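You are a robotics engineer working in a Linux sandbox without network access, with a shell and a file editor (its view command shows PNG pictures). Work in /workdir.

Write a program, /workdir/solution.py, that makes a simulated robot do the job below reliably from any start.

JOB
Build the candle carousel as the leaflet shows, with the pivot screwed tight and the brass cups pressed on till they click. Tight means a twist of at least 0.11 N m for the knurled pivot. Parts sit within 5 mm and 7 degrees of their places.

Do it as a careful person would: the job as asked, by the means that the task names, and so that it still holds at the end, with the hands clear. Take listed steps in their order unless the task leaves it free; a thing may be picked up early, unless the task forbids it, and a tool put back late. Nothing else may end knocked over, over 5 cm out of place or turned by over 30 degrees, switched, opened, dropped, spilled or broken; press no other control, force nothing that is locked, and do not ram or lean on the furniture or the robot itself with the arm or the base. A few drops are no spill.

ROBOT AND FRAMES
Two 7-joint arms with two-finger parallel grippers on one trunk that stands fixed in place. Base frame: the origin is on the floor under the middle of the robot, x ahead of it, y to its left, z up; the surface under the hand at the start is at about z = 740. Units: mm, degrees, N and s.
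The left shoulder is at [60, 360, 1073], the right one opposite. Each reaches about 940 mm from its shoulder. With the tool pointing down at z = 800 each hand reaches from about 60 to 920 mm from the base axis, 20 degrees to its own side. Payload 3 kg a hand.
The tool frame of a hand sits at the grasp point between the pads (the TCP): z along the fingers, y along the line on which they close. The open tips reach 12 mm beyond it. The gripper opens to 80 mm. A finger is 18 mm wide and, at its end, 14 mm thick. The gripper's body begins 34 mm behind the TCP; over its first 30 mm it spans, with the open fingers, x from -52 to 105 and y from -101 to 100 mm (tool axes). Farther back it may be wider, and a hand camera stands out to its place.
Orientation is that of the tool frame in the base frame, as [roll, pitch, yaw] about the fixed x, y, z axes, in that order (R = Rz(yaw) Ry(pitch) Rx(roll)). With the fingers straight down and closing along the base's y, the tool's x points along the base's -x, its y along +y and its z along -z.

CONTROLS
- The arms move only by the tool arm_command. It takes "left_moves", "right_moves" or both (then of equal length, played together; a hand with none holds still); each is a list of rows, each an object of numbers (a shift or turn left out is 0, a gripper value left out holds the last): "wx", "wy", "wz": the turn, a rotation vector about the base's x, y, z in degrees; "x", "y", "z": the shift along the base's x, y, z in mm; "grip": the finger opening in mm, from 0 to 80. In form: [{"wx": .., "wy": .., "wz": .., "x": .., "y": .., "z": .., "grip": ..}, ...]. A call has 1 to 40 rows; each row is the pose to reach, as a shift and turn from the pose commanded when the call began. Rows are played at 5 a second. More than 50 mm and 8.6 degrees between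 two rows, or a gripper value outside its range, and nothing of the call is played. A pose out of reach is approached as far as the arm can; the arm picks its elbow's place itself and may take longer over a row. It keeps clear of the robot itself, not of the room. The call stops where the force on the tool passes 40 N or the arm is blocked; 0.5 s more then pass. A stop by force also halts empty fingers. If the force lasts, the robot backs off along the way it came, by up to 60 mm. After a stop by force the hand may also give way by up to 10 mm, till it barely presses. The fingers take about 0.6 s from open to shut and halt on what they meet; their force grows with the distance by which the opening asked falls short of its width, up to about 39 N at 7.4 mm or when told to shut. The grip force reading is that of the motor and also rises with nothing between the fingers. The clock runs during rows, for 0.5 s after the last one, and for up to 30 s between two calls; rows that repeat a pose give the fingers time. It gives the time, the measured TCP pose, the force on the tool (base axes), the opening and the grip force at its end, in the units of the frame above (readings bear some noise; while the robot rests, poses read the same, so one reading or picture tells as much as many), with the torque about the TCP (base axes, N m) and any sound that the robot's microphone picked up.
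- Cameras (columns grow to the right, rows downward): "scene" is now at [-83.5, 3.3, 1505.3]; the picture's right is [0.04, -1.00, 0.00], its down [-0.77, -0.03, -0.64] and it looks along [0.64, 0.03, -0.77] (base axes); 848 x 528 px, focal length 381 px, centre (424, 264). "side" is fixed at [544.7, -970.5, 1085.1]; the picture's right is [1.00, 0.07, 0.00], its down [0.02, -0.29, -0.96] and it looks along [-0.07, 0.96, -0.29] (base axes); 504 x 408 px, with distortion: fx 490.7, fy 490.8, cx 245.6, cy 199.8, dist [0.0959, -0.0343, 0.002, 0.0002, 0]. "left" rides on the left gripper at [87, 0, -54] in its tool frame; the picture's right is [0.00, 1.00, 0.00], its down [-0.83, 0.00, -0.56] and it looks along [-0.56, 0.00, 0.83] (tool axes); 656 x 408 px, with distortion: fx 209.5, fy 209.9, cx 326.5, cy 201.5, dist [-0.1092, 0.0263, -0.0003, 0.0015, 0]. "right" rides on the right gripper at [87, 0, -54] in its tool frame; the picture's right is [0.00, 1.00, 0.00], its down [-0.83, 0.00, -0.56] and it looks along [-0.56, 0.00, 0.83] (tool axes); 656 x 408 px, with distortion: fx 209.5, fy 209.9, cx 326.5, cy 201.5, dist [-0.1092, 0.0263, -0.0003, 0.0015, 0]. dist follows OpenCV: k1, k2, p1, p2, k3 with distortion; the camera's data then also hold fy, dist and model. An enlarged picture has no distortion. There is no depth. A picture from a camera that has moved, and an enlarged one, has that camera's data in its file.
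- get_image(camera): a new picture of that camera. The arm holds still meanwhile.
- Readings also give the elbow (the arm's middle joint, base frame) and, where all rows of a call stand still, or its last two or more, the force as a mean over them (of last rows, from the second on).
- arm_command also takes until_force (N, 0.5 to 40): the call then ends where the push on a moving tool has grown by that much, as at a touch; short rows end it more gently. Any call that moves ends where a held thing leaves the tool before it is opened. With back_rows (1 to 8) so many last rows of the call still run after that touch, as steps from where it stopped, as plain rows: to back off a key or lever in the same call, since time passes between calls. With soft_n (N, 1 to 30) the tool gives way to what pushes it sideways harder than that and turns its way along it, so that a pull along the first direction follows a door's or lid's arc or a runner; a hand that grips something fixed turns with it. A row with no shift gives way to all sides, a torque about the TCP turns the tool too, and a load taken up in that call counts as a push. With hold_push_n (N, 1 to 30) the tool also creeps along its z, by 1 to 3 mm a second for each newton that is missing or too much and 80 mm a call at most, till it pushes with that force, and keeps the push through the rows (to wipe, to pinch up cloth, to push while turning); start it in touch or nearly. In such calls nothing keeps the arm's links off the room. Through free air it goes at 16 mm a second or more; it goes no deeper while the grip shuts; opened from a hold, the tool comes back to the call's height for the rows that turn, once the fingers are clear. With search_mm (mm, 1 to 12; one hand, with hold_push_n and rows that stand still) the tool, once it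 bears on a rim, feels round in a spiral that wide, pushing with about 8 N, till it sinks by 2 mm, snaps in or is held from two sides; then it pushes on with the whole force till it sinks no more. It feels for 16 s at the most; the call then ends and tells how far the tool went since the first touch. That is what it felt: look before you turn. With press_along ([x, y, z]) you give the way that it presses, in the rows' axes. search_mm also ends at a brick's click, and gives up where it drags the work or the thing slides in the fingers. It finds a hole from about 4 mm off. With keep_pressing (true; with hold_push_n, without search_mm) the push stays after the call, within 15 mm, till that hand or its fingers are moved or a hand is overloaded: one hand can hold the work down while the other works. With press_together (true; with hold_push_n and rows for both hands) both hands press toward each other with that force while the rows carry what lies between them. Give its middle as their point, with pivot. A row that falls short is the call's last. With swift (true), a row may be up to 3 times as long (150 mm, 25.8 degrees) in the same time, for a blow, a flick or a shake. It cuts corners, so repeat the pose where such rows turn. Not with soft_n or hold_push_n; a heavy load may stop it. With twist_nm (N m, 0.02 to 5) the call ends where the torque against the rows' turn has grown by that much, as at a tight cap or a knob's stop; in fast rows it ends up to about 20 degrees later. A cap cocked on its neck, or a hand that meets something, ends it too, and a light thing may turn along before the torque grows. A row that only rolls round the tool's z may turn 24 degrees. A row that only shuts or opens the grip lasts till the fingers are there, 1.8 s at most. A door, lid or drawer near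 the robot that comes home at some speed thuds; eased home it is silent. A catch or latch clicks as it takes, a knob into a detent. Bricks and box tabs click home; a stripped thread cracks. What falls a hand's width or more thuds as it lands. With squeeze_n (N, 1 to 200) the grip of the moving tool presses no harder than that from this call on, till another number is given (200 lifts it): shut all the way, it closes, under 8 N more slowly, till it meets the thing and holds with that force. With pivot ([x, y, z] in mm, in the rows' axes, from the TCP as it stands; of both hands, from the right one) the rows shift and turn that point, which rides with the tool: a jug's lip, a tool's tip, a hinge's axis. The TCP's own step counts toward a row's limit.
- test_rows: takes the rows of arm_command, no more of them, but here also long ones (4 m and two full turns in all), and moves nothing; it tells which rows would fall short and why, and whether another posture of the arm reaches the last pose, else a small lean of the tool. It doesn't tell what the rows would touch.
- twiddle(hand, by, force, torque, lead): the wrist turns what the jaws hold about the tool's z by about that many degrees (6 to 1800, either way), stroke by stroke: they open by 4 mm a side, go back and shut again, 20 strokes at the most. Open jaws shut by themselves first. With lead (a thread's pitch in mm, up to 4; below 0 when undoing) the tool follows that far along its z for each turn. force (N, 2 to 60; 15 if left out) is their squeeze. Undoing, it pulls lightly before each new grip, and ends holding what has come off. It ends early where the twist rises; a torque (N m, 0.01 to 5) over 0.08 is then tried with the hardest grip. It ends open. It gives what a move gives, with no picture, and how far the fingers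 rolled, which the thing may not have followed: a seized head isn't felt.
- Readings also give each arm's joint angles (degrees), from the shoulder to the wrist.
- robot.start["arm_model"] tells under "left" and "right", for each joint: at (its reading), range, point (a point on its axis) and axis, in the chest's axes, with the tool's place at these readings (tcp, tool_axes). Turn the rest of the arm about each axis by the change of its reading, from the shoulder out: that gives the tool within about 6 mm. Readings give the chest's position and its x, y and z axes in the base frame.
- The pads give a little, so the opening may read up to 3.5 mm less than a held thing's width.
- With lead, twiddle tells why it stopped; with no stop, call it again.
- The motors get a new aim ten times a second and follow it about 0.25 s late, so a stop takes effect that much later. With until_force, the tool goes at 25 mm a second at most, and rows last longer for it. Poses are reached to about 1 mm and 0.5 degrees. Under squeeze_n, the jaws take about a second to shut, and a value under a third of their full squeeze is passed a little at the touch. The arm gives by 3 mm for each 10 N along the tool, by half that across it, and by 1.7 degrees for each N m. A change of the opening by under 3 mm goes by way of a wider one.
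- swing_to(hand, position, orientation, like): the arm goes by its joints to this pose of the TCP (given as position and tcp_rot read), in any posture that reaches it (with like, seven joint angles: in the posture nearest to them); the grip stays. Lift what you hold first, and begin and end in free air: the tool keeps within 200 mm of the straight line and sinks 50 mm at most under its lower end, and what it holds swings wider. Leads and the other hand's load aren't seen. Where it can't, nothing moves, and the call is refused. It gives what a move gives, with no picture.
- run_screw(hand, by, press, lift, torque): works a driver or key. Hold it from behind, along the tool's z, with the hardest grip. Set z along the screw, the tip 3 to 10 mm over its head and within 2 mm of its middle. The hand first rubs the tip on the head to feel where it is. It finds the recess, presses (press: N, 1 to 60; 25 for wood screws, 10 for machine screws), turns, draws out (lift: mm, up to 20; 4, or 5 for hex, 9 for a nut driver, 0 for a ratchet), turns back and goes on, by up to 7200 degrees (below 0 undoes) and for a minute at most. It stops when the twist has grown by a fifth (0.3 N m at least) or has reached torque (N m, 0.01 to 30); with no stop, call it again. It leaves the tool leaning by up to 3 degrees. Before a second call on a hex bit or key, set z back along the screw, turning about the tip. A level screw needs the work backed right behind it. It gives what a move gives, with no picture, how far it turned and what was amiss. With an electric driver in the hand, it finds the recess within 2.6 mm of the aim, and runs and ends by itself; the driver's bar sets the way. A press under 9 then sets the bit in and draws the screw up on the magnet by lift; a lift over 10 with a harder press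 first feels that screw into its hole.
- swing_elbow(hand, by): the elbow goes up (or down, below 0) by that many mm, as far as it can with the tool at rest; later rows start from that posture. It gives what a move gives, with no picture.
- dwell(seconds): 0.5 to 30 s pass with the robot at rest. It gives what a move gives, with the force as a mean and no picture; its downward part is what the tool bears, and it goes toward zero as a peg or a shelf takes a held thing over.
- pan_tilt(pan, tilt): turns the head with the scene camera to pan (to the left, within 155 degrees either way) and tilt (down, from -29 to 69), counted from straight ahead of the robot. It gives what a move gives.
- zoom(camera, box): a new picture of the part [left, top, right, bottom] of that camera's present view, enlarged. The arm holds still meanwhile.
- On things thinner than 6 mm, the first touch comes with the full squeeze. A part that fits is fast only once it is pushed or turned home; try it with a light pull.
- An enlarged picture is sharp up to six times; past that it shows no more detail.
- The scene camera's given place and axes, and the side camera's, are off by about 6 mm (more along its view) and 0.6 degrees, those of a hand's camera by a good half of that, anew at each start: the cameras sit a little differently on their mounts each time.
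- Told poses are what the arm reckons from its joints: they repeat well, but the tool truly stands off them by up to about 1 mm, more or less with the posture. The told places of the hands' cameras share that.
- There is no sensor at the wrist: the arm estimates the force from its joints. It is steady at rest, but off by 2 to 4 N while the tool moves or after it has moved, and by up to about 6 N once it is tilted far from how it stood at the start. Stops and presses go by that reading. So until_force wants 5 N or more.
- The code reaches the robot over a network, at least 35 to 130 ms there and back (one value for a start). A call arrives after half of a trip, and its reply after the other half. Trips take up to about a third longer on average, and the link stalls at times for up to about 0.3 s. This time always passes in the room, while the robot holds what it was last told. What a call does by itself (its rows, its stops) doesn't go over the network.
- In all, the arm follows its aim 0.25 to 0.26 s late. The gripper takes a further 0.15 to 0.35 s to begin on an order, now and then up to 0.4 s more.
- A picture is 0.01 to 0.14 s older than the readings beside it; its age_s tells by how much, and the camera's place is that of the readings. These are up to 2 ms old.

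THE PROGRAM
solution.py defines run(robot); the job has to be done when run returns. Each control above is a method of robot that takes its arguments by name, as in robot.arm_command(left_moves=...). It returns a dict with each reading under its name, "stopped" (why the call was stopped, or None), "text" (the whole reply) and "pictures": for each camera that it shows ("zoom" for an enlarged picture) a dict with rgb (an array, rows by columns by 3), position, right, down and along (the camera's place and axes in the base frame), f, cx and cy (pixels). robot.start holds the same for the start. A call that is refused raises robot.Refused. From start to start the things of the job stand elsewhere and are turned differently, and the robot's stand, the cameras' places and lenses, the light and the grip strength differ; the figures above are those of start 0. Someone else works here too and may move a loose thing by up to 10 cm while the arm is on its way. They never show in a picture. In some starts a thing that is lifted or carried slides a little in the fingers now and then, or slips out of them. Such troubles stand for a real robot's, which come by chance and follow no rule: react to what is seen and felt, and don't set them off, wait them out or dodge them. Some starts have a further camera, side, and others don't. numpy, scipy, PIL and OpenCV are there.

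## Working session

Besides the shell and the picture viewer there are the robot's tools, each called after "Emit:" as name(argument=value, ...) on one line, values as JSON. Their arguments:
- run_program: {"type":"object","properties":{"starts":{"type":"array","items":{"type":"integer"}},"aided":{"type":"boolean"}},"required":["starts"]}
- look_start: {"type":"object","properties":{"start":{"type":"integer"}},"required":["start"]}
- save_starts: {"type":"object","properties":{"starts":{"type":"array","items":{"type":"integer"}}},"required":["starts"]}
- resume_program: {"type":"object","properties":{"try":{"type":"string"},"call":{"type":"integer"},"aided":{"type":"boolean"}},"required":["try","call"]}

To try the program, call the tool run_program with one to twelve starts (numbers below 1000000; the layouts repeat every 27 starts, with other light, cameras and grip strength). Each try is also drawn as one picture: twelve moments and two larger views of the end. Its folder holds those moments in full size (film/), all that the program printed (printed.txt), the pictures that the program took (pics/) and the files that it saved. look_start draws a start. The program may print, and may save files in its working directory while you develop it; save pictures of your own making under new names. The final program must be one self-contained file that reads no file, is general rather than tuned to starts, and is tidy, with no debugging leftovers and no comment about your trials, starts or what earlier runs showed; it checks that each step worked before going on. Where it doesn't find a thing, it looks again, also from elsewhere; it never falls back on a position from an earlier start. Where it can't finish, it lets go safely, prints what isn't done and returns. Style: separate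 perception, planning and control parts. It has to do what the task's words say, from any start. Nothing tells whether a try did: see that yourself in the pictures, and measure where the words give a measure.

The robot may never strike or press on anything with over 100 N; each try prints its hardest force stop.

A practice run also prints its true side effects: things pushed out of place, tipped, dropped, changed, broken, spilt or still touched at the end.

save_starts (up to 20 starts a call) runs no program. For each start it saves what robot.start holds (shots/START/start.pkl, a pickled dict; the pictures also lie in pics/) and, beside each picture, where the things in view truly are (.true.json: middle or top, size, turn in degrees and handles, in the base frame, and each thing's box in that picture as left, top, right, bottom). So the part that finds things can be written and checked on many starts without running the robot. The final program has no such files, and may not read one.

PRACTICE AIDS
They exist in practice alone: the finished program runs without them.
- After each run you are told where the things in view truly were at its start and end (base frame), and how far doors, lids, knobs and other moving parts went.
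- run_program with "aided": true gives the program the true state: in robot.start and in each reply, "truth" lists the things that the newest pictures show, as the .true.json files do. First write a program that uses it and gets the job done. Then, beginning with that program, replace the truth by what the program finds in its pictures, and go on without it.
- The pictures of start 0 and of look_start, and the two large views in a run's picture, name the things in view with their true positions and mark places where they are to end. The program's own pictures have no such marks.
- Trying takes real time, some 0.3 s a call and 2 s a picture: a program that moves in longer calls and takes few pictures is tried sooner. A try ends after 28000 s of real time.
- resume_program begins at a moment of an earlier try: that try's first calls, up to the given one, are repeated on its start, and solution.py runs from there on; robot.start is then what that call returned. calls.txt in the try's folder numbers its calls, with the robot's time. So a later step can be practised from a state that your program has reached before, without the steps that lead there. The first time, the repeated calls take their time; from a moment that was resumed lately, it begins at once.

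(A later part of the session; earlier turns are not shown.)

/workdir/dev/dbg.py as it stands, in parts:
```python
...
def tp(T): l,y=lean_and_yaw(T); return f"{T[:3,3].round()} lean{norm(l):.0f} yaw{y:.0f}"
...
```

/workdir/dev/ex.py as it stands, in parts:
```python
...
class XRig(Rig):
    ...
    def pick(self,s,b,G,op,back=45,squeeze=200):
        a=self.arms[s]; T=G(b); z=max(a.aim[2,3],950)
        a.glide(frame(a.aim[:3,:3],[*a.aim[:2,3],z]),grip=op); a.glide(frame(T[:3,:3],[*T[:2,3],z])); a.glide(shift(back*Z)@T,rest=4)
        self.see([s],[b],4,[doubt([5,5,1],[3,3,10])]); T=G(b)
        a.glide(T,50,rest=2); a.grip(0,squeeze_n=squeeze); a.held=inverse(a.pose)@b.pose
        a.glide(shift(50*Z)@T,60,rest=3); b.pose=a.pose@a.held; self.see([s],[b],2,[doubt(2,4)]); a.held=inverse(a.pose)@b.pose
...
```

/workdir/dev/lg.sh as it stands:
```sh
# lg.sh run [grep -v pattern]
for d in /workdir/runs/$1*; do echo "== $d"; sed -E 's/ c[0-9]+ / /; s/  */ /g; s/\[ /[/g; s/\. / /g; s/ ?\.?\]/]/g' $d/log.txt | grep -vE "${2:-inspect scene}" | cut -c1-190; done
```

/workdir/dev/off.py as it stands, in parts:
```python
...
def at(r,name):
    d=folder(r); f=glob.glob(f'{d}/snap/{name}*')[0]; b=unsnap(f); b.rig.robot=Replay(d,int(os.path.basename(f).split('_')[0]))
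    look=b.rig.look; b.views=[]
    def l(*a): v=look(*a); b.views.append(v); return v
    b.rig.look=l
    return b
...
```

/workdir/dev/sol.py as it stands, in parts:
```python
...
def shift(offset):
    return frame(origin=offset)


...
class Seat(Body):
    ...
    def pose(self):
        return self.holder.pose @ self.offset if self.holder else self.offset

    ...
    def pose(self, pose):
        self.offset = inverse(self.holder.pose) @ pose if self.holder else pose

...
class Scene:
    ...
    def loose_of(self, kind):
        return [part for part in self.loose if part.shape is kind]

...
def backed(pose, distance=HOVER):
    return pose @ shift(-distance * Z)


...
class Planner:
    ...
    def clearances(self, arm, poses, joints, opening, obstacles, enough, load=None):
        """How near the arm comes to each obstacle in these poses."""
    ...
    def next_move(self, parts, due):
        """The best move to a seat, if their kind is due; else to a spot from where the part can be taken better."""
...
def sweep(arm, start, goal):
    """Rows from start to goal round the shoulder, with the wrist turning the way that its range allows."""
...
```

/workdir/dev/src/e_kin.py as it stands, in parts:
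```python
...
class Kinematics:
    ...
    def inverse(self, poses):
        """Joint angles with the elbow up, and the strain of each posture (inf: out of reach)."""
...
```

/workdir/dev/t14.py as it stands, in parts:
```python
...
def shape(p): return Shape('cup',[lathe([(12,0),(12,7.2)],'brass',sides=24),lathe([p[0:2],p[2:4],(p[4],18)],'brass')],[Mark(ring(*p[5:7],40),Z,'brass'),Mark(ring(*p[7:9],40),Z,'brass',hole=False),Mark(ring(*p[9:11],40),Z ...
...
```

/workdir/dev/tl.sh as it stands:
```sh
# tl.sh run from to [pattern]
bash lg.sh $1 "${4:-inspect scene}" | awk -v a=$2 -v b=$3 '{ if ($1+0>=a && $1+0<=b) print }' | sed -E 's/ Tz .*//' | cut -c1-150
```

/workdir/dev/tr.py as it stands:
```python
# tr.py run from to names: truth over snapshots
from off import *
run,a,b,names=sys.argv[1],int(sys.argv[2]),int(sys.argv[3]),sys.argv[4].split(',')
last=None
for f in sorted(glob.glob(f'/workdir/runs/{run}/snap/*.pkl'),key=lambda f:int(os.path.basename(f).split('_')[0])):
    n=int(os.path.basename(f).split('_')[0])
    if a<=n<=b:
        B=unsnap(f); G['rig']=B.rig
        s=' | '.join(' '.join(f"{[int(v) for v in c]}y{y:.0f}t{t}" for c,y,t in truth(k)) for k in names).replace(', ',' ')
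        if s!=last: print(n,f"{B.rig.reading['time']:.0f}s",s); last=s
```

View /workdir/v/a.png

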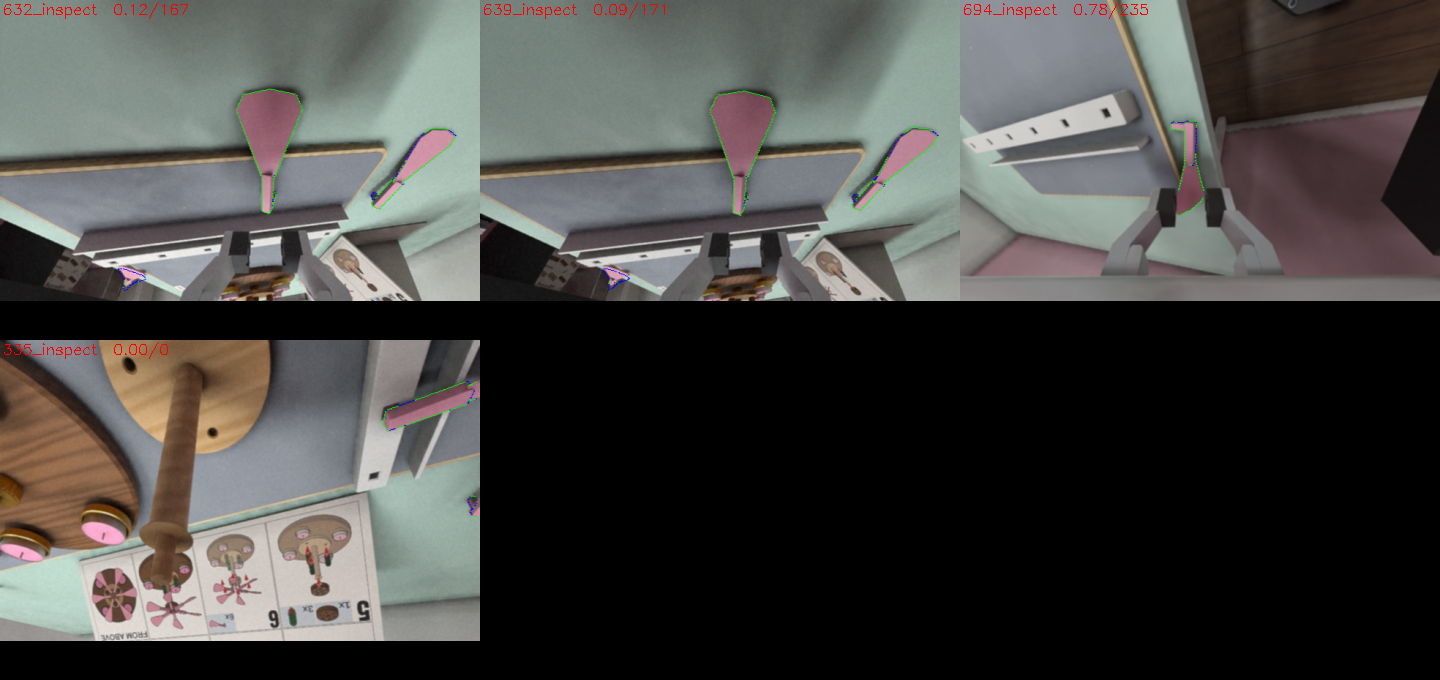

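```bash
cd /workdir/dev; echo S7; bash tl.sh 029_start7 995 1300 'inspect scene|holder|>> a vane|trying again: the [lr]' | cut -c1-140 | grep -v 'load vane.* d \[-\?0' | head -60
```

```text
S7
1005s #672 !! left ["stopped in row 4 (left hand): the force on the tool changed by as much as was asked; the commanded pose now lies on the
1008s #676 study vane [477.8 245.4 755.7] [-29.9 9.3 -44.9] 0.91 moved [1.5 0.6] ([478.0, 244.0, 755.0], -45.0, 31)
1008s #676 plan vane 1 right cost 11.2 pick [461 262 770] lean15 yaw124 10.8 put [663 -34 938] lean24 yaw142 -0.1 
1036s #681 study vane [478.1 244.4 755.4] [-29.8 9.8 -45.1] 0.98 moved [0.3 0.8] ([478.0, 244.0, 755.0], -45.0, 31)
1036s #681 plan vane 1 left cost 6.4 pick [464 263 771] lean8 yaw-44 6.0 put [664 -34 940] lean12 yaw-38 -0.1 
1061s #685 study vane [477.8 245.4 755.7] [-29.8 9.3 -45] 0.77 moved [1.1 0.3] ([478.0, 244.0, 755.0], -45.0, 31)
1061s #685 plan vane 1 right cost 11.1 pick [461 262 770] lean15 yaw124 10.7 put [663 -34 938] lean24 yaw142 -0.1 
1084s #690 study vane [477.8 243.8 755.5] [-29.9 9.8 -45.1] 0.97 moved [0.5 0.7] ([478.0, 244.0, 755.0], -45.0, 31)
1084s #690 plan vane 1 right cost 5.7 pick [463 261 773] lean16 yaw127 4.4 put [663 -34 941] lean24 yaw142 -0.1 
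1100s #692 !! right ["stopped in row 4 (right hand): the force on the tool changed by as much as was asked; the commanded pose now lies on t
1103s #696 study vane [477.9 244.3 755.6] [-29.6 9.6 -45.1] 0.96 moved [0.3 0.3] ([478.0, 244.0, 755.0], -45.0, 31)
1103s #696 plan vane 1 left cost 7.5 pick [464 263 771] lean8 yaw-44 7.1 put [664 -34 940] lean12 yaw-38 -0.1 
1126s #700 study vane [478.1 245.5 755.7] [-29.7 9.4 -44.9] 0.79 moved [0.7 0.2] ([478.0, 244.0, 755.0], -45.0, 31)
1126s #700 plan vane 1 right cost 12.8 pick [463 260 772] lean36 yaw-43 11.4 put [666 -35 941] lean24 yaw-38 -0.1 
1152s #705 study vane [477.8 244.3 755.9] [-29.7 9.1 -45.1] 0.97 moved [0.6 0.3] ([478.0, 244.0, 755.0], -45.0, 31)
1152s #705 plan vane 1 left cost 7.6 pick [464 263 771] lean8 yaw-44 7.2 put [664 -34 940] lean12 yaw-38 -0.1 
1177s #709 study vane [477.7 245.2 755.7] [-29.8 9.4 -44.9] 0.79 moved [0.8 0.3] ([478.0, 244.0, 755.0], -45.0, 31)
1177s #709 plan vane 1 left cost 11.5 pick [462 263 771] lean15 yaw-46 10.3 put [663 -34 940] lean24 yaw-38 0.5 
1195s #711 !! left ["stopped in row 6 (left hand): the force on the tool changed by as much as was asked; the commanded pose now lies on the
1198s #715 study vane [478.2 245.7 755.8] [-29.6 9.3 -46.3] 0.84 moved [1.6 0.2] ([479.0, 245.0, 755.0], -46.0, 31)
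1198s #715 plan vane 1 right cost 13.8 pick [463 260 772] lean36 yaw-44 12.4 put [666 -35 941] lean24 yaw-38 -0.1 
1225s #720 study vane [478.2 244.8 756] [-29.9 9 -46.3] 0.97 moved [1 0.2] ([479.0, 245.0, 755.0], -46.0, 31)
1225s #720 plan vane 1 right cost 13.0 pick [463 259 773] lean36 yaw-44 11.7 put [666 -35 941] lean24 yaw-38 -0.2 
1263s #730 lower 2.3/1 1.3/5 1.5/4 False
1266s #734 study vane [491.9 -209.8 761.8] [150.6 9.7 -51.9] 0.83 moved [3.6 2.4] ([489.0, -211.0, 755.0], -52.0, 31)
1266s #734 plan vane 1 left cost 47.2 pick [467 -174 784] lean46 yaw-146 2.0 put [441 177 766] lean10 yaw-45 39.7 ASIDE
1292s #738 study vane [489.3 -210.3 755.9] [-30 9.1 -52] 0.89 moved [0.4 0.7] ([489.0, -211.0, 755.0], -52.0, 31)
1292s #738 plan vane 1 right cost 1.8 pick [478 -191 770] lean12 yaw-51 1.9 put [664 -35 938] lean0 yaw-38 -0.1 
```

```bash
cd /workdir/dev; echo S4; bash tl.sh 029_start4 862 900 'inspect scene|holder|>> a vane' | cut -c1-140 | head -20;  bash tl.sh 029_start4 1030 1095 'inspect scene|holder [bt]|>> a vane' | cut -c1-140 | head -40
```

```text
S4
865s #650 load vane w7.0 0.87 d [0.2 -0 -0.4] [-0 -0.3 0.1]
876s #661 lower 14.3/1 12.2/1 9.8/1 2.2/1 1.0/2 0.9/5 0.9/4 False
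879s #667 confirm vane True [788.9 -89.5 927.2] ([790.0, -88.0, 926.0], -27.0, 3)
879s #667 plan vane 2 left cost 5.5 pick [607 416 763] lean27 yaw-29 2.8 put [696 -82 942] lean0 yaw-147 1.7 
879s #667 >> trying again: the left hand has no free way
879s #667 plan vane 2 left cost 9.1 pick [599 419 762] lean27 yaw-29 6.2 put [704 -77 940] lean0 yaw-147 2.3 
879s #667 >> trying again: the left hand has no free way
879s #667 plan vane 2 left cost 9.8 pick [607 413 761] lean31 yaw-33 7.4 put [695 -82 940] lean24 yaw-147 1.6 
1032s #730 load vane w7.0 0.92 d [-0 0 0] [-0.1 0 -0]
1032s #733 holder hub [731 -59.2 910.2] t0.2 y-177.4 0.62/262 [0.4 -0.1 127.6]
1035s #735 load vane w7.0 0.97 d [-0.1 0 0] [-0.1 -0.1 -0]
1035s #738 holder hub [731.6 -59.1 910.4] t0.6 y-177.3 0.39/229 [-0 -0.9 127.8]
1040s #741 lower 20.5/13 20.8/7 False
1041s #743 load vane w7.0 0.95 d [-0.4 0 -1.8] [0.1 -4 -0.1]
1041s #746 holder hub [731.2 -59.4 910.2] t0.3 y-179.4 0.36/217 [0.2 -0.1 127.7]
1045s #748 load vane w7.0 0.94 d [0 -0 -0.1] [0.1 -0.1 0]
1045s #751 holder hub [731.4 -58.9 910] t0.5 y179.9 0.43/212 [0.6 -0.5 127.6]
1051s #754 lower 19.7/14 19.9/8 False
1052s #756 load vane w7.0 0.95 d [-0.2 0 -2.8] [0.1 -5.3 -0.1]
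1052s #759 holder hub [731.3 -59.3 910.1] t0.5 y-179.8 0.42/203 [0.6 -0.4 127.6]
1052s #759 >> trying again: the vane or its seat has moved
1052s #760 load vane w7.0 0.94 d [0 0 -0.1] [0 -0.1 -0]
1057s #761 travel off [3.8 0.3] [39.7 54.2 -17.5 51.6 8.5 79 -63]
1057s #762 load vane w7.0 0.89 d [-0 -0 0] [0 0 -0]
1057s #765 holder hub [731 -59.6 910.5] t0.0 y-179.2 0.60/208 [0.5 0.1 127.9]
1060s #767 load vane w7.0 0.93 d [0 -0 -0.1] [0 -0 0]
1060s #770 holder hub [731.6 -59.5 910.1] t0.4 y-179.2 0.52/222 [0.5 -0.6 127.6]
1066s #773 lower 22.4/16 23.0/7 False
1067s #775 load vane w7.0 0.91 d [-0 -0 -0.1] [0 -0.3 0]
1067s #778 holder hub [731.8 -58.8 910.3] t0.4 y-179.6 0.43/209 [0.9 -0.8 127.6]
1072s #781 lower 21.7/17 22.1/8 False
1073s #783 load vane w7.0 0.92 d [-0 -0 -0.2] [0 -0.5 0]
1073s #786 holder hub [730.8 -60.2 910.6] t0.1 y-179.0 0.22/235 [0.3 0.4 128]
1078s #789 lower 21.7/18 22.1/10 False
1080s #791 load vane w7.0 0.93 d [-0 -0 -0.2] [0 -0.3 0]
1080s #794 holder hub [731.5 -59.7 910.4] t0.1 y-179.7 0.30/218 [0.4 -0.1 127.9]
1085s #797 lower 21.7/20 22.1/12 False
1086s #799 load vane w7.0 0.90 d [0.1 -0 -0.1] [-0 -0.2 0]
1086s #802 holder hub [731.7 -59 910] t0.5 y119.5 0.63/159 [1.1 -0.9 127.5]
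1086s #802 >> trying again: the vane or its seat has moved
1086s #803 load vane w7.0 0.92 d [0 -0 0] [-0 -0 0]
1092s #804 travel off [6.8 0.5] [36.2 59.4 -11.7 43.3 3.1 73.3 -121]
1092s #805 load vane w7.0 0.98 d [-0.1 -0 0] [0 0.1 0]
1092s #808 holder hub [730.9 -60.4 910.1] t0.5 y120.4 0.88/178 [-0.1 -0.2 127.8]
1095s #810 load vane w7.0 0.96 d [0 -0 -0] [0 -0 0]
1095s #813 holder hub [730.9 -60.1 910.4] t0.6 y120.5 0.74/227 [-0.1 -0.1 127.9]
```

```bash
cd /workdir/dev; bash tl.sh 029_start4 900 1035 'inspect scene|holder [bt]|load|plan|study' | cut -c1-120 | tail -12; python tr.py 029_start4 690 812 hub | tail -12; python sh.py 029_start7 733 029_start4 733 738 802
```

```text
941s #680 holder hub [730.9 -59.5 910.6] t0.2 y122.5 0.87/534 [-0.3 -0.2 128]
946s #685 holder hub [730.9 -59 910.5] t0.1 y122.6 0.84/533 [-0.1 -0.9 127.9]
959s #694 lower 15.1/2 12.8/1 9.9/1 2.6/2 0.5/2 0.3/4 0.4/6 0.5/4 False
962s #699 holder hub [730.8 -59.6 910.7] t0.2 y-177.0 0.74/571 [-0.4 -0.1 128]
962s #700 confirm vane True [734.3 -125.1 927.5] ([735.0, -124.0, 926.0], -87.0, 3)
962s #700 >> a vane is in place
1013s #716 lower 2.8/3 1.0/3 -0.1/2 -0.1/2 False
1032s #733 holder hub [731 -59.2 910.2] t0.2 y-177.4 0.62/262 [0.4 -0.1 127.6]
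1035s #738 holder hub [731.6 -59.1 910.4] t0.6 y-177.3 0.39/229 [-0 -0.9 127.8]
696 962s [731 -58 919]y-87t0
734 1035s [732 -58 919]y-87t2
742 1041s [731 -58 920]y-88t4
747 1045s [732 -58 920]y-88t4
755 1052s [731 -58 920]y-89t4
761 1057s [731 -59 919]y-89t0
766 1060s [731 -59 920]y-89t3
774 1067s [731 -58 920]y-89t4
782 1073s [732 -57 920]y-90t5
790 1080s [731 -57 920]y-90t5
798 1086s [731 -58 920]y-90t4
804 1092s [731 -59 919]y-89t0
```

View /workdir/v/a.png

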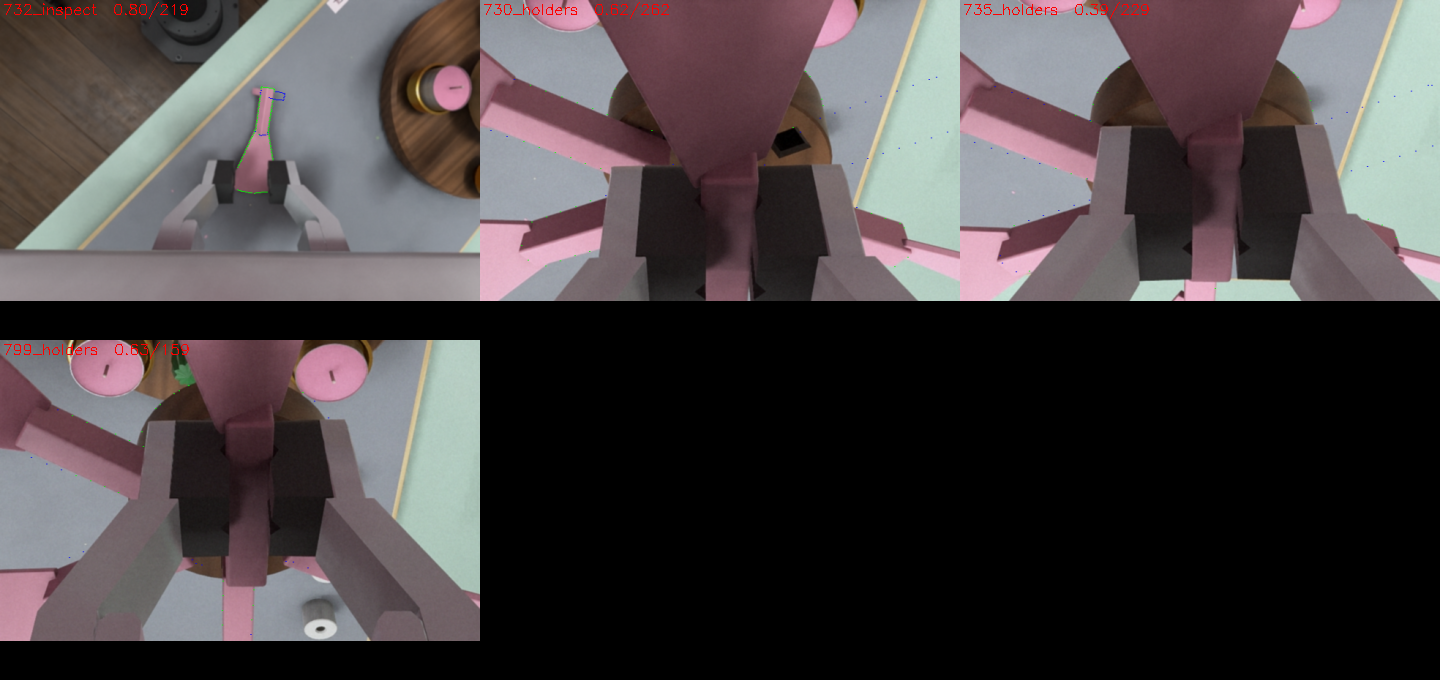

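```bash
cd /workdir/dev; cat > t18.py <<'E'
from off import *
b=at('029_start4','667_step'); pl=b.planner; L,R=b.arms
print(tp(L.aim),tp(R.aim),L.joints,R.joints)
m=pl.next_move(b.scene.loose_of(VANE),VANE); goal=backed(m.pick.pose); arm=m.arm
obstacles = pl.obstacles(arm)
for level in np.arange(min(arm.aim[2, 3], goal[2, 3]), 1290, 60):
    across = sweep(arm, *(shift(max(0, level - pose[2, 3]) * Z) @ pose for pose in (arm.aim, goal)))
    joints, strains = arm.kinematics.inverse(across)
    print(round(level),np.isinf(strains).astype(int),[(o.shape.name,round(c)) for o in obstacles for c in pl.clearances(arm, across, joints, 20, [o], 25, arm.load) if c<25])
E
python t18.py; cat src/e_kin.py; sed -n '/^def likeness/,/^def /p' src/c_vision.py
```

```text
[746. -67. 988.] lean24 yaw153 [ 380. -360. 1243.] lean0 yaw0 [  23.2   41.3   11.8   78.8  -15.3   37.2 -165.8] [ -2.5 -42.4   1.7 131.7   1.   90.4  -1.3]
808 [0 0 0 0 0 0 0 0 0 0 0 0 0 0 0 0 0 0 0 0 0 0 0 0 0] [('vane', 12)]
868 [0 0 0 0 0 0 0 0 0 0 0 0 0 0 0 0 0 0 0 0 0 0 0 0 0] [('vane', 20)]
928 [0 0 0 0 0 0 0 0 0 0 0 0 0 0 0 0 0 0 0 0 0 0 0 0 0] []
988 [0 0 0 0 0 0 0 0 0 0 0 0 0 0 0 0 0 0 0 0 0 0 0 0 0] []
1048 [0 0 0 0 0 0 0 0 0 0 0 0 0 0 0 0 0 0 0 0 0 0 0 0 0] []
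1108 [0 0 0 0 0 0 0 0 0 0 0 0 0 0 0 0 0 0 0 0 0 0 0 0 0] []
1168 [0 0 0 0 0 0 0 0 0 0 0 0 0 0 0 0 0 0 0 0 0 0 0 0 0] []
1228 [0 0 0 0 0 0 0 0 0 0 0 1 1 1 1 1 1 1 1 1 1 1 1 1 0] []
1288 [1 1 1 1 1 1 1 1 1 1 1 1 1 1 1 1 1 1 1 1 1 1 1 1 1] [('table', -96), ('tray', -72), ('rack', -70), ('vane', 4), ('vane', -40)]
# ======================================================================================
# Planning: kinematics
# ======================================================================================

def lean_and_yaw(poses):
    """Splits tool poses into a lean (a level rotation vector) after a yaw from the pose DOWN."""
    x, z = poses[..., :3, 0], poses[..., :3, 2]
    axis = np.cross(-Z, z)
    sine = norm(axis, axis=-1, keepdims=True)
    upright = x[..., :2] + z[..., :2] * x[..., 2:] / np.maximum(1 - z[..., 2:], 1e-6)
    return (axis / np.maximum(sine, 1e-9) * np.degrees(np.arctan2(sine, -z[..., 2:])),
            np.degrees(np.arctan2(-upright[..., 1], -upright[..., 0])))


class Kinematics:
    """One arm's joints, from the model that the robot gives at the start. Works on many poses at once."""
    STRETCHED = 32.0   # the elbow's bend below which the arm is too near its full stretch
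    GIRTH = 68.0

    def __init__(self, model, chest):
        self.home = np.array(model["at"])
        self.low, self.high = np.array(model["range"], float).T
        self.low[3] = self.STRETCHED
        self.points = moved(chest, model["point"])
        self.axes = np.array([unit(chest[:3, :3] @ axis) for axis in model["axis"]])
        self.tool = chest @ frame(np.array(model["tool_axes"]).T, model["tcp"])
        self.skews = np.array([np.cross(np.eye(3), axis) for axis in self.axes])
        self.shoulder = self.points[0]
        self.left = np.cross(Z, self.tool[:3, 3] - self.shoulder)
        self.sense = np.sign(self.axes[0, 2])   # the two arms count their joints' angles in mirror image

    def forward(self, joints):
        """The tool's poses, and a point and the direction of each joint's axis."""
        a = np.radians(joints - self.home)[..., None, None]
        links = np.tile(np.eye(4), (len(joints), 7, 1, 1))
        links[..., :3, :3] += np.sin(a) * self.skews + (1 - np.cos(a)) * (self.skews @ self.skews)
        links[..., :3, 3] = self.points - (links[..., :3, :3] @ self.points[..., None])[..., 0]
        for i in range(1, 7):
            links[:, i] = links[:, i - 1] @ links[:, i]
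        points = (links[..., :3, :3] @ self.points[..., None])[..., 0] + links[..., :3, 3]
        return links[:, 6] @ self.tool, points, (links[..., :3, :3] @ self.axes[..., None])[..., 0]

    def rough(self, poses):
        """Joint angles as if the whole arm lay in one upright plane."""
        fingers = poses[:, :3, 2]
        reach = poses[:, :3, 3] - 210 * fingers - self.shoulder
        bearing = np.arctan2(reach[:, 1], reach[:, 0])
        lean = np.arctan2(fingers[:, 0] * np.cos(bearing) + fingers[:, 1] * np.sin(bearing), -fingers[:, 2])
        out, up = norm(reach[:, :2], axis=1) - 88 * np.cos(lean), reach[:, 2] - 88 * np.sin(lean)
        fold = np.degrees(np.arccos(np.minimum(np.hypot(out, up) / 720, 0.98)))
        shoulder, elbow = 75 - np.degrees(np.arctan2(up, out)) - 1.1 * fold, 27 + 2 * fold
        wrist, bearing = np.maximum(180 - shoulder - elbow - np.degrees(lean), 20), np.degrees(bearing)
        return np.c_[self.sense * bearing, shoulder, 0 * fold, elbow, 0 * fold, wrist,
                     self.sense * (bearing - lean_and_yaw(poses)[1])]

    def inverse(self, poses):
        """Joint angles with the elbow up, and the strain of each posture (inf: out of reach)."""
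        poses = np.asarray(poses)
        joints = self.rough(poses)
        ease = np.array([1, 1, 0.3, 1, 1, 1, 1])
        for _ in range(16):
            tool, points, axes = self.forward(joints)
            twist = np.cross(tool[:, :3, :3], poses[:, :3, :3], axis=1).sum(2) / 2
            error = np.c_[poses[:, :3, 3] - tool[:, :3, 3], 4 * np.degrees(twist)]
            slope = np.concatenate([np.radians(np.cross(axes, tool[:, None, :3, 3] - points)), 4 * axes], 2) * ease[:, None]
            change = ease * (slope @ np.linalg.solve(slope.transpose(0, 2, 1) @ slope + 0.02 * np.eye(6), error[..., None]))[..., 0]
            joints += change / np.maximum(abs(change).max(1, keepdims=True) / 25, 1)
            joints[:, 3] = np.maximum(joints[:, 3], self.STRETCHED)
        middle = (self.low + self.high) / 2
        joints = middle + wrap(joints - middle)
        spare = np.minimum(joints - self.low, self.high - joints)
        strain = (np.clip(1 - spare / (28, 28, 28, 37, 28, 28, 34), 0, 1) ** 2).sum(1) * 2 + (joints[:, 4] / 110) ** 4
        return joints, np.where((norm(error, axis=1) < 1) & (spare.min(1) > 4), strain, np.inf)

    def spine(self, joints):
        """Points along the arm's middle, from the shoulder to the wrist."""
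        tool, points, _ = self.forward(joints)
        corners = points[:, 0], points[:, 2], points[:, 3], points[:, 4], points[:, 6] - 107 * tool[:, :3, 2]
        return np.concatenate([np.linspace(a, b, count, False, axis=1) for a, b, count in
                               zip(corners, corners[1:], (3, 1, 4, 1))] + [corners[-1][:, None]], 1)

    def forearm(self, joints):
        """The middles of balls of radius GIRTH that hold the arm from the elbow on. It bulges to one side."""
        spine, sideways = self.spine(joints), self.forward(joints)[2][:, 5:6] * np.sign(self.axes[5] @ self.left)
        return np.concatenate([spine[:, 4:], spine[:, 6:9] + 62 * sideways], 1).reshape(-1, 3)
def likeness(rgb, stuff):
    """From 0 to 1: how well colours agree with a material."""
    logs = np.log(rgb + np.float32(6))
    brightness = logs.max(-1)
    fading = 1 + 3 * np.maximum(brightness - 5.38, 0)   # colours pale where the picture is nearly white
    values = (logs[..., 0] - logs[..., 1]) * fading, (logs[..., 1] - logs[..., 2]) * fading, brightness
    inside = np.min([np.minimum(v - low, high - v) for v, (low, high) in zip(values, COLOURS[stuff])], axis=0)
    return np.clip(0.5 + inside / 0.08, likeness(rgb, "sheen") if stuff == "brass" else 0, 1)


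@dataclass(eq=False)
class Standpoint:
    """A camera's pose (x right, y down, z along) and how far off it may be (mm, degrees)."""
    pose: np.ndarray
    slack: tuple = (0.01, 0.001)


class View:
    """A picture without distortion; `screens` are the bodies that may hide things in it."""

    def __init__(self, picture, standpoint, balance=(1, 1, 1), screens=()):
        self.rgb = cv2.GaussianBlur(picture["rgb"].astype(np.float32) * np.float32(balance), (0, 0), 0.6)
        self.f, self.middle = picture["f"], np.array([picture["cx"], picture["cy"]]) - 0.5
        self.size = np.array(self.rgb.shape[1::-1])
        self.standpoint, self.screens = standpoint, list(screens)

    @property
    def eye(self):
        return self.standpoint.pose[:3, 3]

    def local(self, points):
        return (points - self.eye) @ self.standpoint.pose[:3, :3]

    def pixels(self, points):
        q = self.local(points)
        return q[..., :2] / np.maximum(q[..., 2:], 1) * self.f + self.middle

    def rays(self, pixels):
        flat = (np.asarray(pixels, float) - self.middle) / self.f
        return np.concatenate([flat, np.ones_like(flat[..., :1])], -1) @ self.standpoint.pose[:3, :3].T

    def on_level(self, pixels, z):
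        rays = self.rays(pixels)
        return self.eye + rays * (z - self.eye[2]) / np.minimum(rays[..., 2:], -1e-3)

    def scale(self, point):
        """Pixels for each mm at a point."""
        return self.f / max(self.local(point)[2], 20)

    def contains(self, pixels, margin=0):
        return ((pixels >= margin) & (pixels <= self.size - 1 - margin)).all(-1)

    def clipped(self, starts, ends):
        """Cuts straight lines down to what lies within the picture; that may be a single point."""
        (left, top), (right, bottom) = (4 - self.middle) / self.f, (self.size - 5 - self.middle) / self.f
        walls = np.array([(1, 0, -left), (0, 1, -top), (-1, 0, right), (0, -1, bottom)]).T
        a, b = self.local(starts) @ walls, self.local(ends) @ walls
        crossing = a / (a - b + 1e-12)
        first = np.where(a < 0, np.where(b < 0, 1, crossing), 0).max(1, keepdims=True)
        last = np.maximum(np.where(b < 0, np.where(a < 0, 0, crossing), 1).min(1, keepdims=True), first)
        return starts + first * (ends - starts), starts + last * (ends - starts)

    def colours(self, pixels):
        grid = np.float32(pixels).reshape(len(pixels), -1, 2)
        found = cv2.remap(self.rgb, grid, None, cv2.INTER_LINEAR, borderMode=cv2.BORDER_REPLICATE)
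        return found.reshape(*np.shape(pixels)[:-1], 3)

    def shrunk(self, factor):
        small = copy.copy(self)
        small.rgb = cv2.resize(self.rgb, None, fx=factor, fy=factor, interpolation=cv2.INTER_AREA)
        small.f, small.middle = self.f * factor, (self.middle + 0.5) * factor - 0.5
        small.size = np.array(small.rgb.shape[1::-1])
        return small

    def hiding(self, body, others):
        """The screens and other bodies that may stand between the camera and the body."""
        bodies = [body] + [other for other in (*self.screens, *others) if other is not body]
        offsets = np.array([other.centre for other in bodies]) - self.eye
        ranges, radii = norm(offsets, axis=1), np.array([other.shape.radius + 5 for other in bodies])
        cones = np.where(radii < ranges, np.arcsin(np.minimum(radii / ranges, 1)), np.pi)
        apart = np.arccos(np.clip(offsets @ offsets[0] / ranges / ranges[0], -1, 1))
        near = (apart < cones + cones[0]) & (ranges - radii < ranges[0] + radii[0])
        return list(itertools.compress(bodies[1:], near[1:]))

    def polygons(self, body, stuff=None):
        """The body's pieces in the picture: all of them, or those of one material."""
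        eye = moved(inverse(body.pose), self.eye)
        pieces = [solid.points for solid in body.shape.solids if stuff in (None, solid.stuff)]
        pieces += [mark.points for mark in body.shape.marks
                   if mark.stuff == stuff and not mark.hole and (eye - mark.points[0]) @ mark.normal > 0]
        polygons = []
        for piece in pieces:
            q = self.local(moved(body.pose, piece))
            ahead, behind = q[q[:, 2] >= 10, None], q[None, q[:, 2] < 10]
            if len(ahead):
                cuts = ahead + (behind - ahead) * (10 - ahead[..., 2:]) / (behind - ahead)[..., 2:]
                q = np.vstack([ahead[:, 0], cuts.reshape(-1, 3)])
                polygons.append(cv2.convexHull(np.float32(q[:, :2] / q[:, 2:] * self.f + self.middle))[:, 0])
        return polygons

    def patch(self, part, size, corner=(0, 0)):
        """A mask of where a part shows its colour, with none of its other materials in front."""
        eye, mask = moved(inverse(part.pose), self.eye), painted(self.polygons(part, part.shape.colour), size, corner)
        ranges = {solid.stuff: norm(solid.centre - eye) for solid in part.shape.solids}
        for stuff, distance in ranges.items():
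            if distance < ranges.get(part.shape.colour, 0):
                mask &= ~painted(self.polygons(part, stuff), size, corner)
        return mask

    def depth(self, bodies, pixels):
        rays = self.rays(pixels)
        return np.min([np.full(len(rays), np.inf)] + [body.entry(self.eye, rays) for body in bodies], axis=0)


@dataclass(eq=False)
class Edges:
    """Points on a body's visible edges, with the picture's direction out of its material."""
    points: np.ndarray
    pixels: np.ndarray
    normals: np.ndarray
    stuffs: np.ndarray
    spacing: float                # the length of edge that each point stands for
    offsets: np.ndarray = None    # how far along the normal the picture shows the edge
    weights: np.ndarray = None    # and how clearly


def expected_edges(body, view, screens, most=260):
```

```bash
cd /workdir/dev; echo S11; bash tl.sh 029_start11 900 945 'inspect scene|holder|load' | cut -c1-140; grep '!!' ../runs/029_start11/log.txt ../runs/029_start15/log.txt| sed -E 's/.*log.txt://' | cut -c1-400;  echo S15; bash tl.sh 029_start15 935 1260 'inspect scene|holder|load|!!|lower|confirm' | cut -c1-140
```

```text
S11
905s #628 lower 14.9/1 12.0/2 9.5/1 2.3/1 0.5/2 0.4/5 0.3/6 0.4/3 False
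908s #634 confirm vane True [634 -100.8 928.5] ([634.0, -101.0, 926.0], -39.0, 3)
908s #634 >> a vane is in place
908s #634 plan vane 3 left cost 1.9 pick [470 269 783] lean7 yaw-90 1.7 put [551 -34 939] lean12 yaw-39 -0.1 
918s #637 study vane [469.9 292.5 771.1] [-0.1 5.9 90.1] 0.99 moved [0.2 0.5] ([470.0, 292.0, 771.0], 90.0, 6)
918s #637 plan vane 1 left cost 1.0 pick [470 269 786] lean6 yaw-90 0.8 put [551 -34 940] lean0 yaw-39 -0.0 
928s #643 !! left ['stopped in row 8 (left hand): the arm was blocked (forearm on something outside); the commanded pose is now the measured
928s #643 >> trying again: the left arm stopped: stopped in row 8 (left hand): the arm was blocked (forearm on something outside); the comma
341s #189 c98   !! right ['heard: snap'] [ 519.3 -113.9  786.7] [ 16.3  26.8  10.3 132.1 -12.6  21.3  -8.1] 44.9
368s #210 c100   !! right ['heard: snap'] [ 636.6 -124.2  786.4] [ 17.2  37.7   5.1 110.2  -7.3  31.7  27.2] 45.1
394s #232 c101   !! right ['heard: snap'] [647.5  -7.7 787.3] [19.1 57.1 11.3 72.1  7.  69.1 38. ] 44.4
432s #255 c105   !! left ['heard: snap'] [528.8   3.  786.9] [  8.3  38.   27.7 116.6 -31.3  31.9 -32. ] 44.4
928s #643 c194   !! left ['stopped in row 8 (left hand): the arm was blocked (forearm on something outside); the commanded pose is now the measured one'] [ 469.6  269.8 1000.4] [-115.7   28.5  126.2  148.2  -22.6   50.2  -61.6] 7.0
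237s #157 c55   !! right ['heard: snap'] [ 722.  -167.7  787.2] [  4.   48.1  14.   91.3 -14.4  42.9 -65.7] 44.3
267s #179 c58   !! right ['heard: snap'] [725.  -50.5 786.8] [ 13.1  56.2  15.8  76.6 -16.5  50.  -57. ] 45.1
297s #202 c61   !! right ['heard: snap'] [ 839.  -170.6  787.9] [16.6 63.1 -3.7 65.  -0.6 40.  15.6] 45.4
331s #225 c66   !! right ['heard: snap'] [841.1 -53.7 788.4] [   7.9   70.3   21.9   59.6  -37.7   31.3 -154.3] 44.3
954s #686 c190   !! right ['right hand out of reach, approached as far as the arm can: row 25 (row 25: the arm is stretched; short by 15.0 mm and 8.0 degrees)'] [ 765.6  -30.7 1010.5] [ 28.9  66.    1.2  22.9 -16.3  95.5  -5.5] 7.6
955s #688 c190   !! right ['right hand out of reach, approached as far as the arm can: row 1 (row 1: the arm is stretched; short by 20.0 mm and 0.0 degrees)'] [ 765.   -31.1 1020.1] [ 28.8  63.9   1.1  25.4 -16.2  94.8  -5.8] 7.6
955s #689 c190   !! right ['right hand out of reach, approached as far as the arm can: row 1 (row 1: the arm is stretched; short by 11.0 mm and 0.0 degrees)'] [ 763.   -32.2 1029.1] [ 28.9  62.7   0.9  26.2 -16.1  95.3  -6. ] 7.6
984s #710 c197   !! right ['right hand out of reach, approached as far as the arm can: row 3 (row 3: the arm is stretched; short by 11.0 mm and 0.0 degrees)'] [ 781.5 -139.3  953.6] [ 25.1  70.7   4.2  25.3 -37.1 101.  -64.9] 14.6
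S15
940s #680 study vane [670.7 242.6 771.2] [0 6.1 89.9] 0.99 moved [0.6 0.7] ([670.0, 243.0, 771.0], 90.0, 6)
940s #680 plan vane 1 right cost 4.5 pick [669 217 786] lean32 yaw-86 2.5 put [783 -149 940] lean36 yaw91 1.0 
954s #686 >> trying again: the right arm stopped: out of reach
984s #710 >> trying again: the right arm stopped: out of reach
984s #710 plan vane 2 left cost 7.6 pick [640 346 761] lean13 yaw5 2.2 put [615 85 776] lean13 yaw46 5.1 ASIDE
1011s #715 study vane [662.4 344.4 747.6] [-29.3 9.3 4.3] 0.80 moved [1.9 0.4] ([664.0, 344.0, 746.0], 4.0, 31)
1011s #715 plan vane 1 left cost 6.2 pick [640 347 763] lean20 yaw6 0.8 put [615 85 776] lean13 yaw46 5.1 ASIDE
1033s #729 study vane [631.9 99 756.6] [-29.4 9.3 43.6] 0.89 moved [1.3 1.1] ([633.0, 99.0, 755.0], 43.0, 31)
1033s #729 plan vane 2 right cost 2.8 pick [606 80 773] lean18 yaw-133 1.7 put [783 -142 940] lean12 yaw90 0.4 
1046s #734 study vane [633.7 100.2 756.7] [-29.5 10.3 43] 0.77 moved [1.6 0.1] ([633.0, 99.0, 755.0], 43.0, 31)
1046s #734 plan vane 1 right cost 1.9 pick [607 82 774] lean18 yaw-133 0.7 put [783 -142 940] lean12 yaw90 0.4 
1078s #770 >> trying again: the vane or its seat has moved
1087s #772 travel off [3.8 0.9] [6.6 40 15.7 84.4 -9.1 32.9 -186.5]
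1105s #795 >> a vane is in place
1105s #795 plan vane 1 left cost 11.0 pick [942 319 766] lean42 yaw174 4.6 put [738 -136 944] lean35 yaw-150 3.3 
1128s #799 study vane [930.7 316.8 750.7] [3.6 -1.2 169.4] 0.60 moved [2.8 5.3] ([929.0, 318.0, 750.0], 171.0, 8)
1128s #799 plan vane 1 None
1136s #801 inspect left +vane[929 318 750]t7
1136s #802 study vane [927.9 318.6 750.7] [-5.5 6.3 171.6] 0.99 moved [2.2 0.9] ([929.0, 318.0, 750.0], 171.0, 8)
1136s #802 >> trying again: no vane can be grasped
1136s #802 plan vane 1 None
1140s #804 inspect left +vane[930 319 749]t8
1140s #805 study vane [928.1 318.6 750.7] [-5.4 6.3 171.6] 0.99 moved [3 0.4] ([929.0, 318.0, 750.0], 171.0, 8)
1140s #805 >> trying again: no vane can be grasped
1140s #805 plan vane 1 left cost 12.9 pick [942 323 767] lean51 yaw145 7.1 put [737 -137 943] lean43 yaw-150 2.8 
1149s #808 study vane [929.1 317.3 753] [-1.2 3.1 170.9] 0.69 moved [1.8 1.1] ([929.0, 318.0, 750.0], 171.0, 8)
1149s #808 plan vane 1 left cost 10.0 pick [942 315 769] lean39 yaw171 3.5 put [738 -136 944] lean35 yaw-150 3.4 
1161s #812 study vane [929.7 317.3 751.7] [-2.5 3.6 171.1] 0.74 moved [1.2 2] ([929.0, 318.0, 750.0], 171.0, 8)
1161s #812 plan vane 1 left cost 8.3 pick [942 315 768] lean40 yaw170 1.9 put [738 -136 944] lean35 yaw-150 3.4 
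1185s #826 study vane [634.4 98.8 756.4] [-28.9 10 46] 0.97 moved [1.2 1.1] ([635.0, 99.0, 755.0], 46.0, 31)
1185s #826 plan vane 1 right cost 3.5 pick [616 86 772] lean20 yaw-132 2.0 put [747 -131 941] lean1 yaw31 1.2 
1199s #831 study vane [635.7 99.7 756.9] [-27.2 9.1 45.8] 0.70 moved [1.7 0.3] ([635.0, 99.0, 755.0], 46.0, 31)
1199s #831 plan vane 1 right cost 2.6 pick [617 86 772] lean19 yaw-133 0.9 put [747 -131 941] lean1 yaw31 1.4 
1231s #860 >> a vane is in place
1237s #873 survey missing {'vane': 1}
```

```bash
cd /workdir/dev; cat jj.py; python jj.py 029_start11 590 660 | cut -c1-120 | tail -14; bash tl.sh 029_start15 955 985 'inspect scene|holder [bt]|load|!!|plan' | cut -c1-120;  bash tl.sh 029_start15 1050 1079 'inspect scene|holder [bt]|load|!!|plan' | cut -c1-120; bash tl.sh 029_start15 1232 1300 'holder [bt]|load|!!|plan|confirm.*True' | cut -c1-120 | head
```

```text
from off import *
run,a,b=sys.argv[1],int(sys.argv[2]),int(sys.argv[3]); last=np.zeros(7)
for f in sorted(glob.glob(f'/workdir/runs/{run}/snap/*.pkl'),key=lambda f:int(os.path.basename(f).split('_')[0])):
    n=int(os.path.basename(f).split('_')[0])
    if a<=n<=b:
        B=unsnap(f); A=B.arms[0]
        if abs(A.joints-last).max()>8:
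            last=A.joints; k=A.kinematics
            print(n,tp(A.pose),A.joints.round().astype(int),k.inverse([A.pose])[0][0].round().astype(int)[:3],'wall %.0f'%(B.scene.origin[1,3]+650-68-k.forearm(A.joints[None])[:,1].max()))
597 [543. -75. 995.] lean1 yaw20 [ 10  26  37 100 -19  59  74] [42 21  0] wall 245
602 [574. 275. 838.] lean5 yaw90 [-13  20  20 134  -4  26 100] [ 8 19  1] wall 121
610 [615. -86. 975.] lean0 yaw-39 [  9  41  41  82 -28  66  15] [39 34  0] wall 253
635 [469. 262. 837.] lean7 yaw-90 [-37  12  47 150 -36  28 -47] [15  8 -2] wall 136
641 [470. 270. 831.] lean6 yaw-90 [-50  16  55 152 -22  19 -65] [11  8  2] wall 93
643 [ 470.  270. 1000.] lean6 yaw-90 [-116   28  126  148  -23   50  -62] [ 11 -17   0] wall 36
645 [588. -18. 978.] lean2 yaw-99 [-102  -32  130  101   30   60  -82] [35 22  0] wall 357
964s #695 holder hub [782.8 -110.4 911.6] t0.5 y120.4 0.91/229 [-0.5 -0.1 128.1]
970s #700 holder hub [782.9 -110.4 911.5] t0.3 y120.0 0.90/216 [-0.6 -0.1 127.9]
981s #708 lower 14.8/1 12.8/1 10.3/1 3.3/1 1.9/3 1.6/6 1.8/2 False
984s #710 >> trying again: the right arm stopped: out of reach
1059s #744 holder hub [783 -110.3 911.4] t0.4 y120.0 0.88/176 [-0.4 0.1 128]
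1062s #749 holder hub [782.3 -110.4 911.4] t0.5 y119.9 0.82/156 [-0.5 0.6 127.7]
1067s #752 lower 20.9/12 21.4/4 False
1069s #757 holder hub [782.4 -109.5 911.4] t0.2 y119.9 0.76/150 [0.1 0.3 128]
1072s #762 holder hub [782 -110.4 911.1] t0.5 y119.9 0.70/183 [-0.8 1 127.7]
1077s #765 lower 19.9/14 20.2/7 False
1078s #770 holder hub [781.7 -109.3 911.1] t0.3 y119.5 0.65/170 [-0.3 0.4 127.8]
1078s #770 >> trying again: the vane or its seat has moved
1237s #873 survey missing {'vane': 1}
1287s #890 holder hub [782.7 -109.5 911.6] t0.3 y119.7 0.84/613 [0.2 0.8 127.9]
1287s #893 confirm tealight False [722.9 -166.3 787] ([721.0, -167.0, 786.0], -155.0, 0)
1287s #896 confirm cactus False [765.5 -139.6 810.5] ([765.0, -139.0, 809.0], 153.0, 0)
1287s #897 confirm cactus False [818.4 -109.9 810.4] ([817.0, -110.0, 809.0], -166.0, 0)
1294s #907 holder hub [782.4 -109.2 912] t0.5 y119.7 0.80/634 [0.3 0.4 127.9]
1300s #911 >> the carousel is built
```

```bash
cd /workdir/dev; bash tl.sh 029_start20 29 460 'inspect scene|holder|load' | cut -c1-135 | head -50
```

```text
82s #54 inspect left +pivot[859 239 761]t65
82s #54 plan pivot 1 None
102s #56 inspect left +pivot[856 239 769]t61
102s #57 study pivot [855.7 239.7 769.8] [60.6 -3 103.8] 0.86 moved [1.3 3.9] ([856.0, 240.0, 769.0], 91.0, 61)
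102s #57 >> trying again: no pivot can be grasped
102s #57 plan pivot 1 None
108s #59 inspect left +pivot[857 238 768]t63
108s #60 study pivot [856.2 239.3 768.6] [63.1 -0.2 101.6] 0.86 moved [0.8 2.4] ([856.0, 240.0, 769.0], 91.0, 61)
108s #60 >> trying again: no pivot can be grasped
108s #60 plan pivot 1 None
108s #60 plan vane 1 left cost 9.1 pick [863 358 760] lean17 yaw-18 2.3 put [518 -142 774] lean18 yaw-42 6.4 ASIDE
125s #63 study vane [882.4 346.5 747] [-29.9 9.3 -21.2] 0.79 moved [2.9 0.4] ([883.0, 346.0, 746.0], -21.0, 31)
125s #63 plan vane 1 left cost 8.1 pick [861 358 761] lean16 yaw-19 1.2 put [518 -142 774] lean18 yaw-42 6.4 ASIDE
146s #72 lower 4.2/4 4.3/3 False
150s #76 study vane [533.9 -160.2 756] [-29.7 9.3 -46.8] 0.90 moved [2.6 0.9] ([534.0, -160.0, 755.0], -47.0, 31)
150s #76 plan pivot 1 None
164s #78 inspect left +pivot[856 239 770]t59
164s #79 study pivot [855.5 240 770.5] [59.3 0.6 102] 0.83 moved [1.3 2.2] ([856.0, 240.0, 769.0], 91.0, 61)
164s #79 >> trying again: no pivot can be grasped
164s #79 plan pivot 1 None
168s #81 inspect left +pivot[856 240 769]t59
168s #82 study pivot [855.6 239.9 770.4] [59.5 -0.3 102.5] 0.85 moved [1.6 1.6] ([856.0, 240.0, 769.0], 91.0, 61)
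168s #82 >> trying again: no pivot can be grasped
168s #82 plan pivot 1 None
168s #82 plan turntable 1 right cost 12.3 pick [694 216 892] lean24 yaw52 2.0 put [535 -372 894] lean24 yaw80 9.7 ASIDE
184s #87 study turntable [694.4 217.2 823.2] [-0 0.1 -28.6] 0.89 moved [0.1 0.1] ([695.0, 217.0, 823.0], 1.0, 0)
184s #87 plan turntable 1 right cost 11.5 pick [694 216 893] lean24 yaw51 1.3 put [535 -372 894] lean24 yaw80 9.7 ASIDE
198s #97 lower 2.6/-2 0.6/-1 -0.5/-1 False
202s #101 study turntable [681.4 171 823] [-0 0 -0.2] 0.92 moved [0.2 0.2] ([682.0, 171.0, 823.0], 30.0, 0)
202s #101 plan pivot 1 left cost 16.4 pick [861 243 783] lean28 yaw-173 1.4 put [526 194 801] lean84 yaw-135 12.7 ASIDE
217s #105 study pivot [856.4 239.9 768.8] [62.5 3.6 99.8] 0.82 moved [2.5 2.4] ([856.0, 240.0, 769.0], 91.0, 61)
217s #105 plan pivot 1 left cost 16.0 pick [847 240 773] lean26 yaw-173 0.2 put [535 196 769] lean11 yaw-45 13.5 ASIDE
238s #115 lower 2.8/-2 0.2/-2 -0.9/-0 False
241s #119 study pivot [527.4 200.4 757.9] [-143.9 -78.6 97.9] 0.86 moved [3 3.7] ([528.0, 200.0, 757.0], -132.0, 99)
241s #119 plan pivot 1 left cost 6.6 pick [524 204 765] lean27 yaw-45 2.2 put [677 -15 810] lean72 yaw-135 2.3 
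258s #122 study pivot [526.7 201.3 758.1] [-132.6 -77.8 86.6] 0.77 moved [4.6 1.9] ([528.0, 200.0, 757.0], -132.0, 99)
258s #122 plan pivot 1 left cost 6.5 pick [524 204 765] lean26 yaw-45 2.0 put [677 -15 810] lean72 yaw-135 2.4 
281s #138 lower 9.0/-3 8.5/2 8.5/-1 False
287s #145 lower 8.4/-3 8.2/1 8.2/-4 False
293s #152 lower 8.8/-2 8.3/1 8.3/-2 False
299s #159 lower 8.9/-1 8.5/4 8.6/0 False
305s #166 lower 8.7/-2 8.7/3 8.7/-1 False
311s #173 lower 8.5/-3 8.5/1 8.5/-3 False
322s #184 lower 8.5/-4 6.1/-1 3.4/-4 0.5/-3 0.5/2 0.5/4 0.5/0 False
325s #188 confirm pivot True [683.4 -10 809.8] ([684.0, -10.0, 810.0], 114.0, 0)
325s #188 >> a pivot is in place
418s #229 confirm pivot True [683.8 -10.3 806.1] ([684.0, -10.0, 806.0], 137.0, 0)
457s #269 >> the pivot is tight
```

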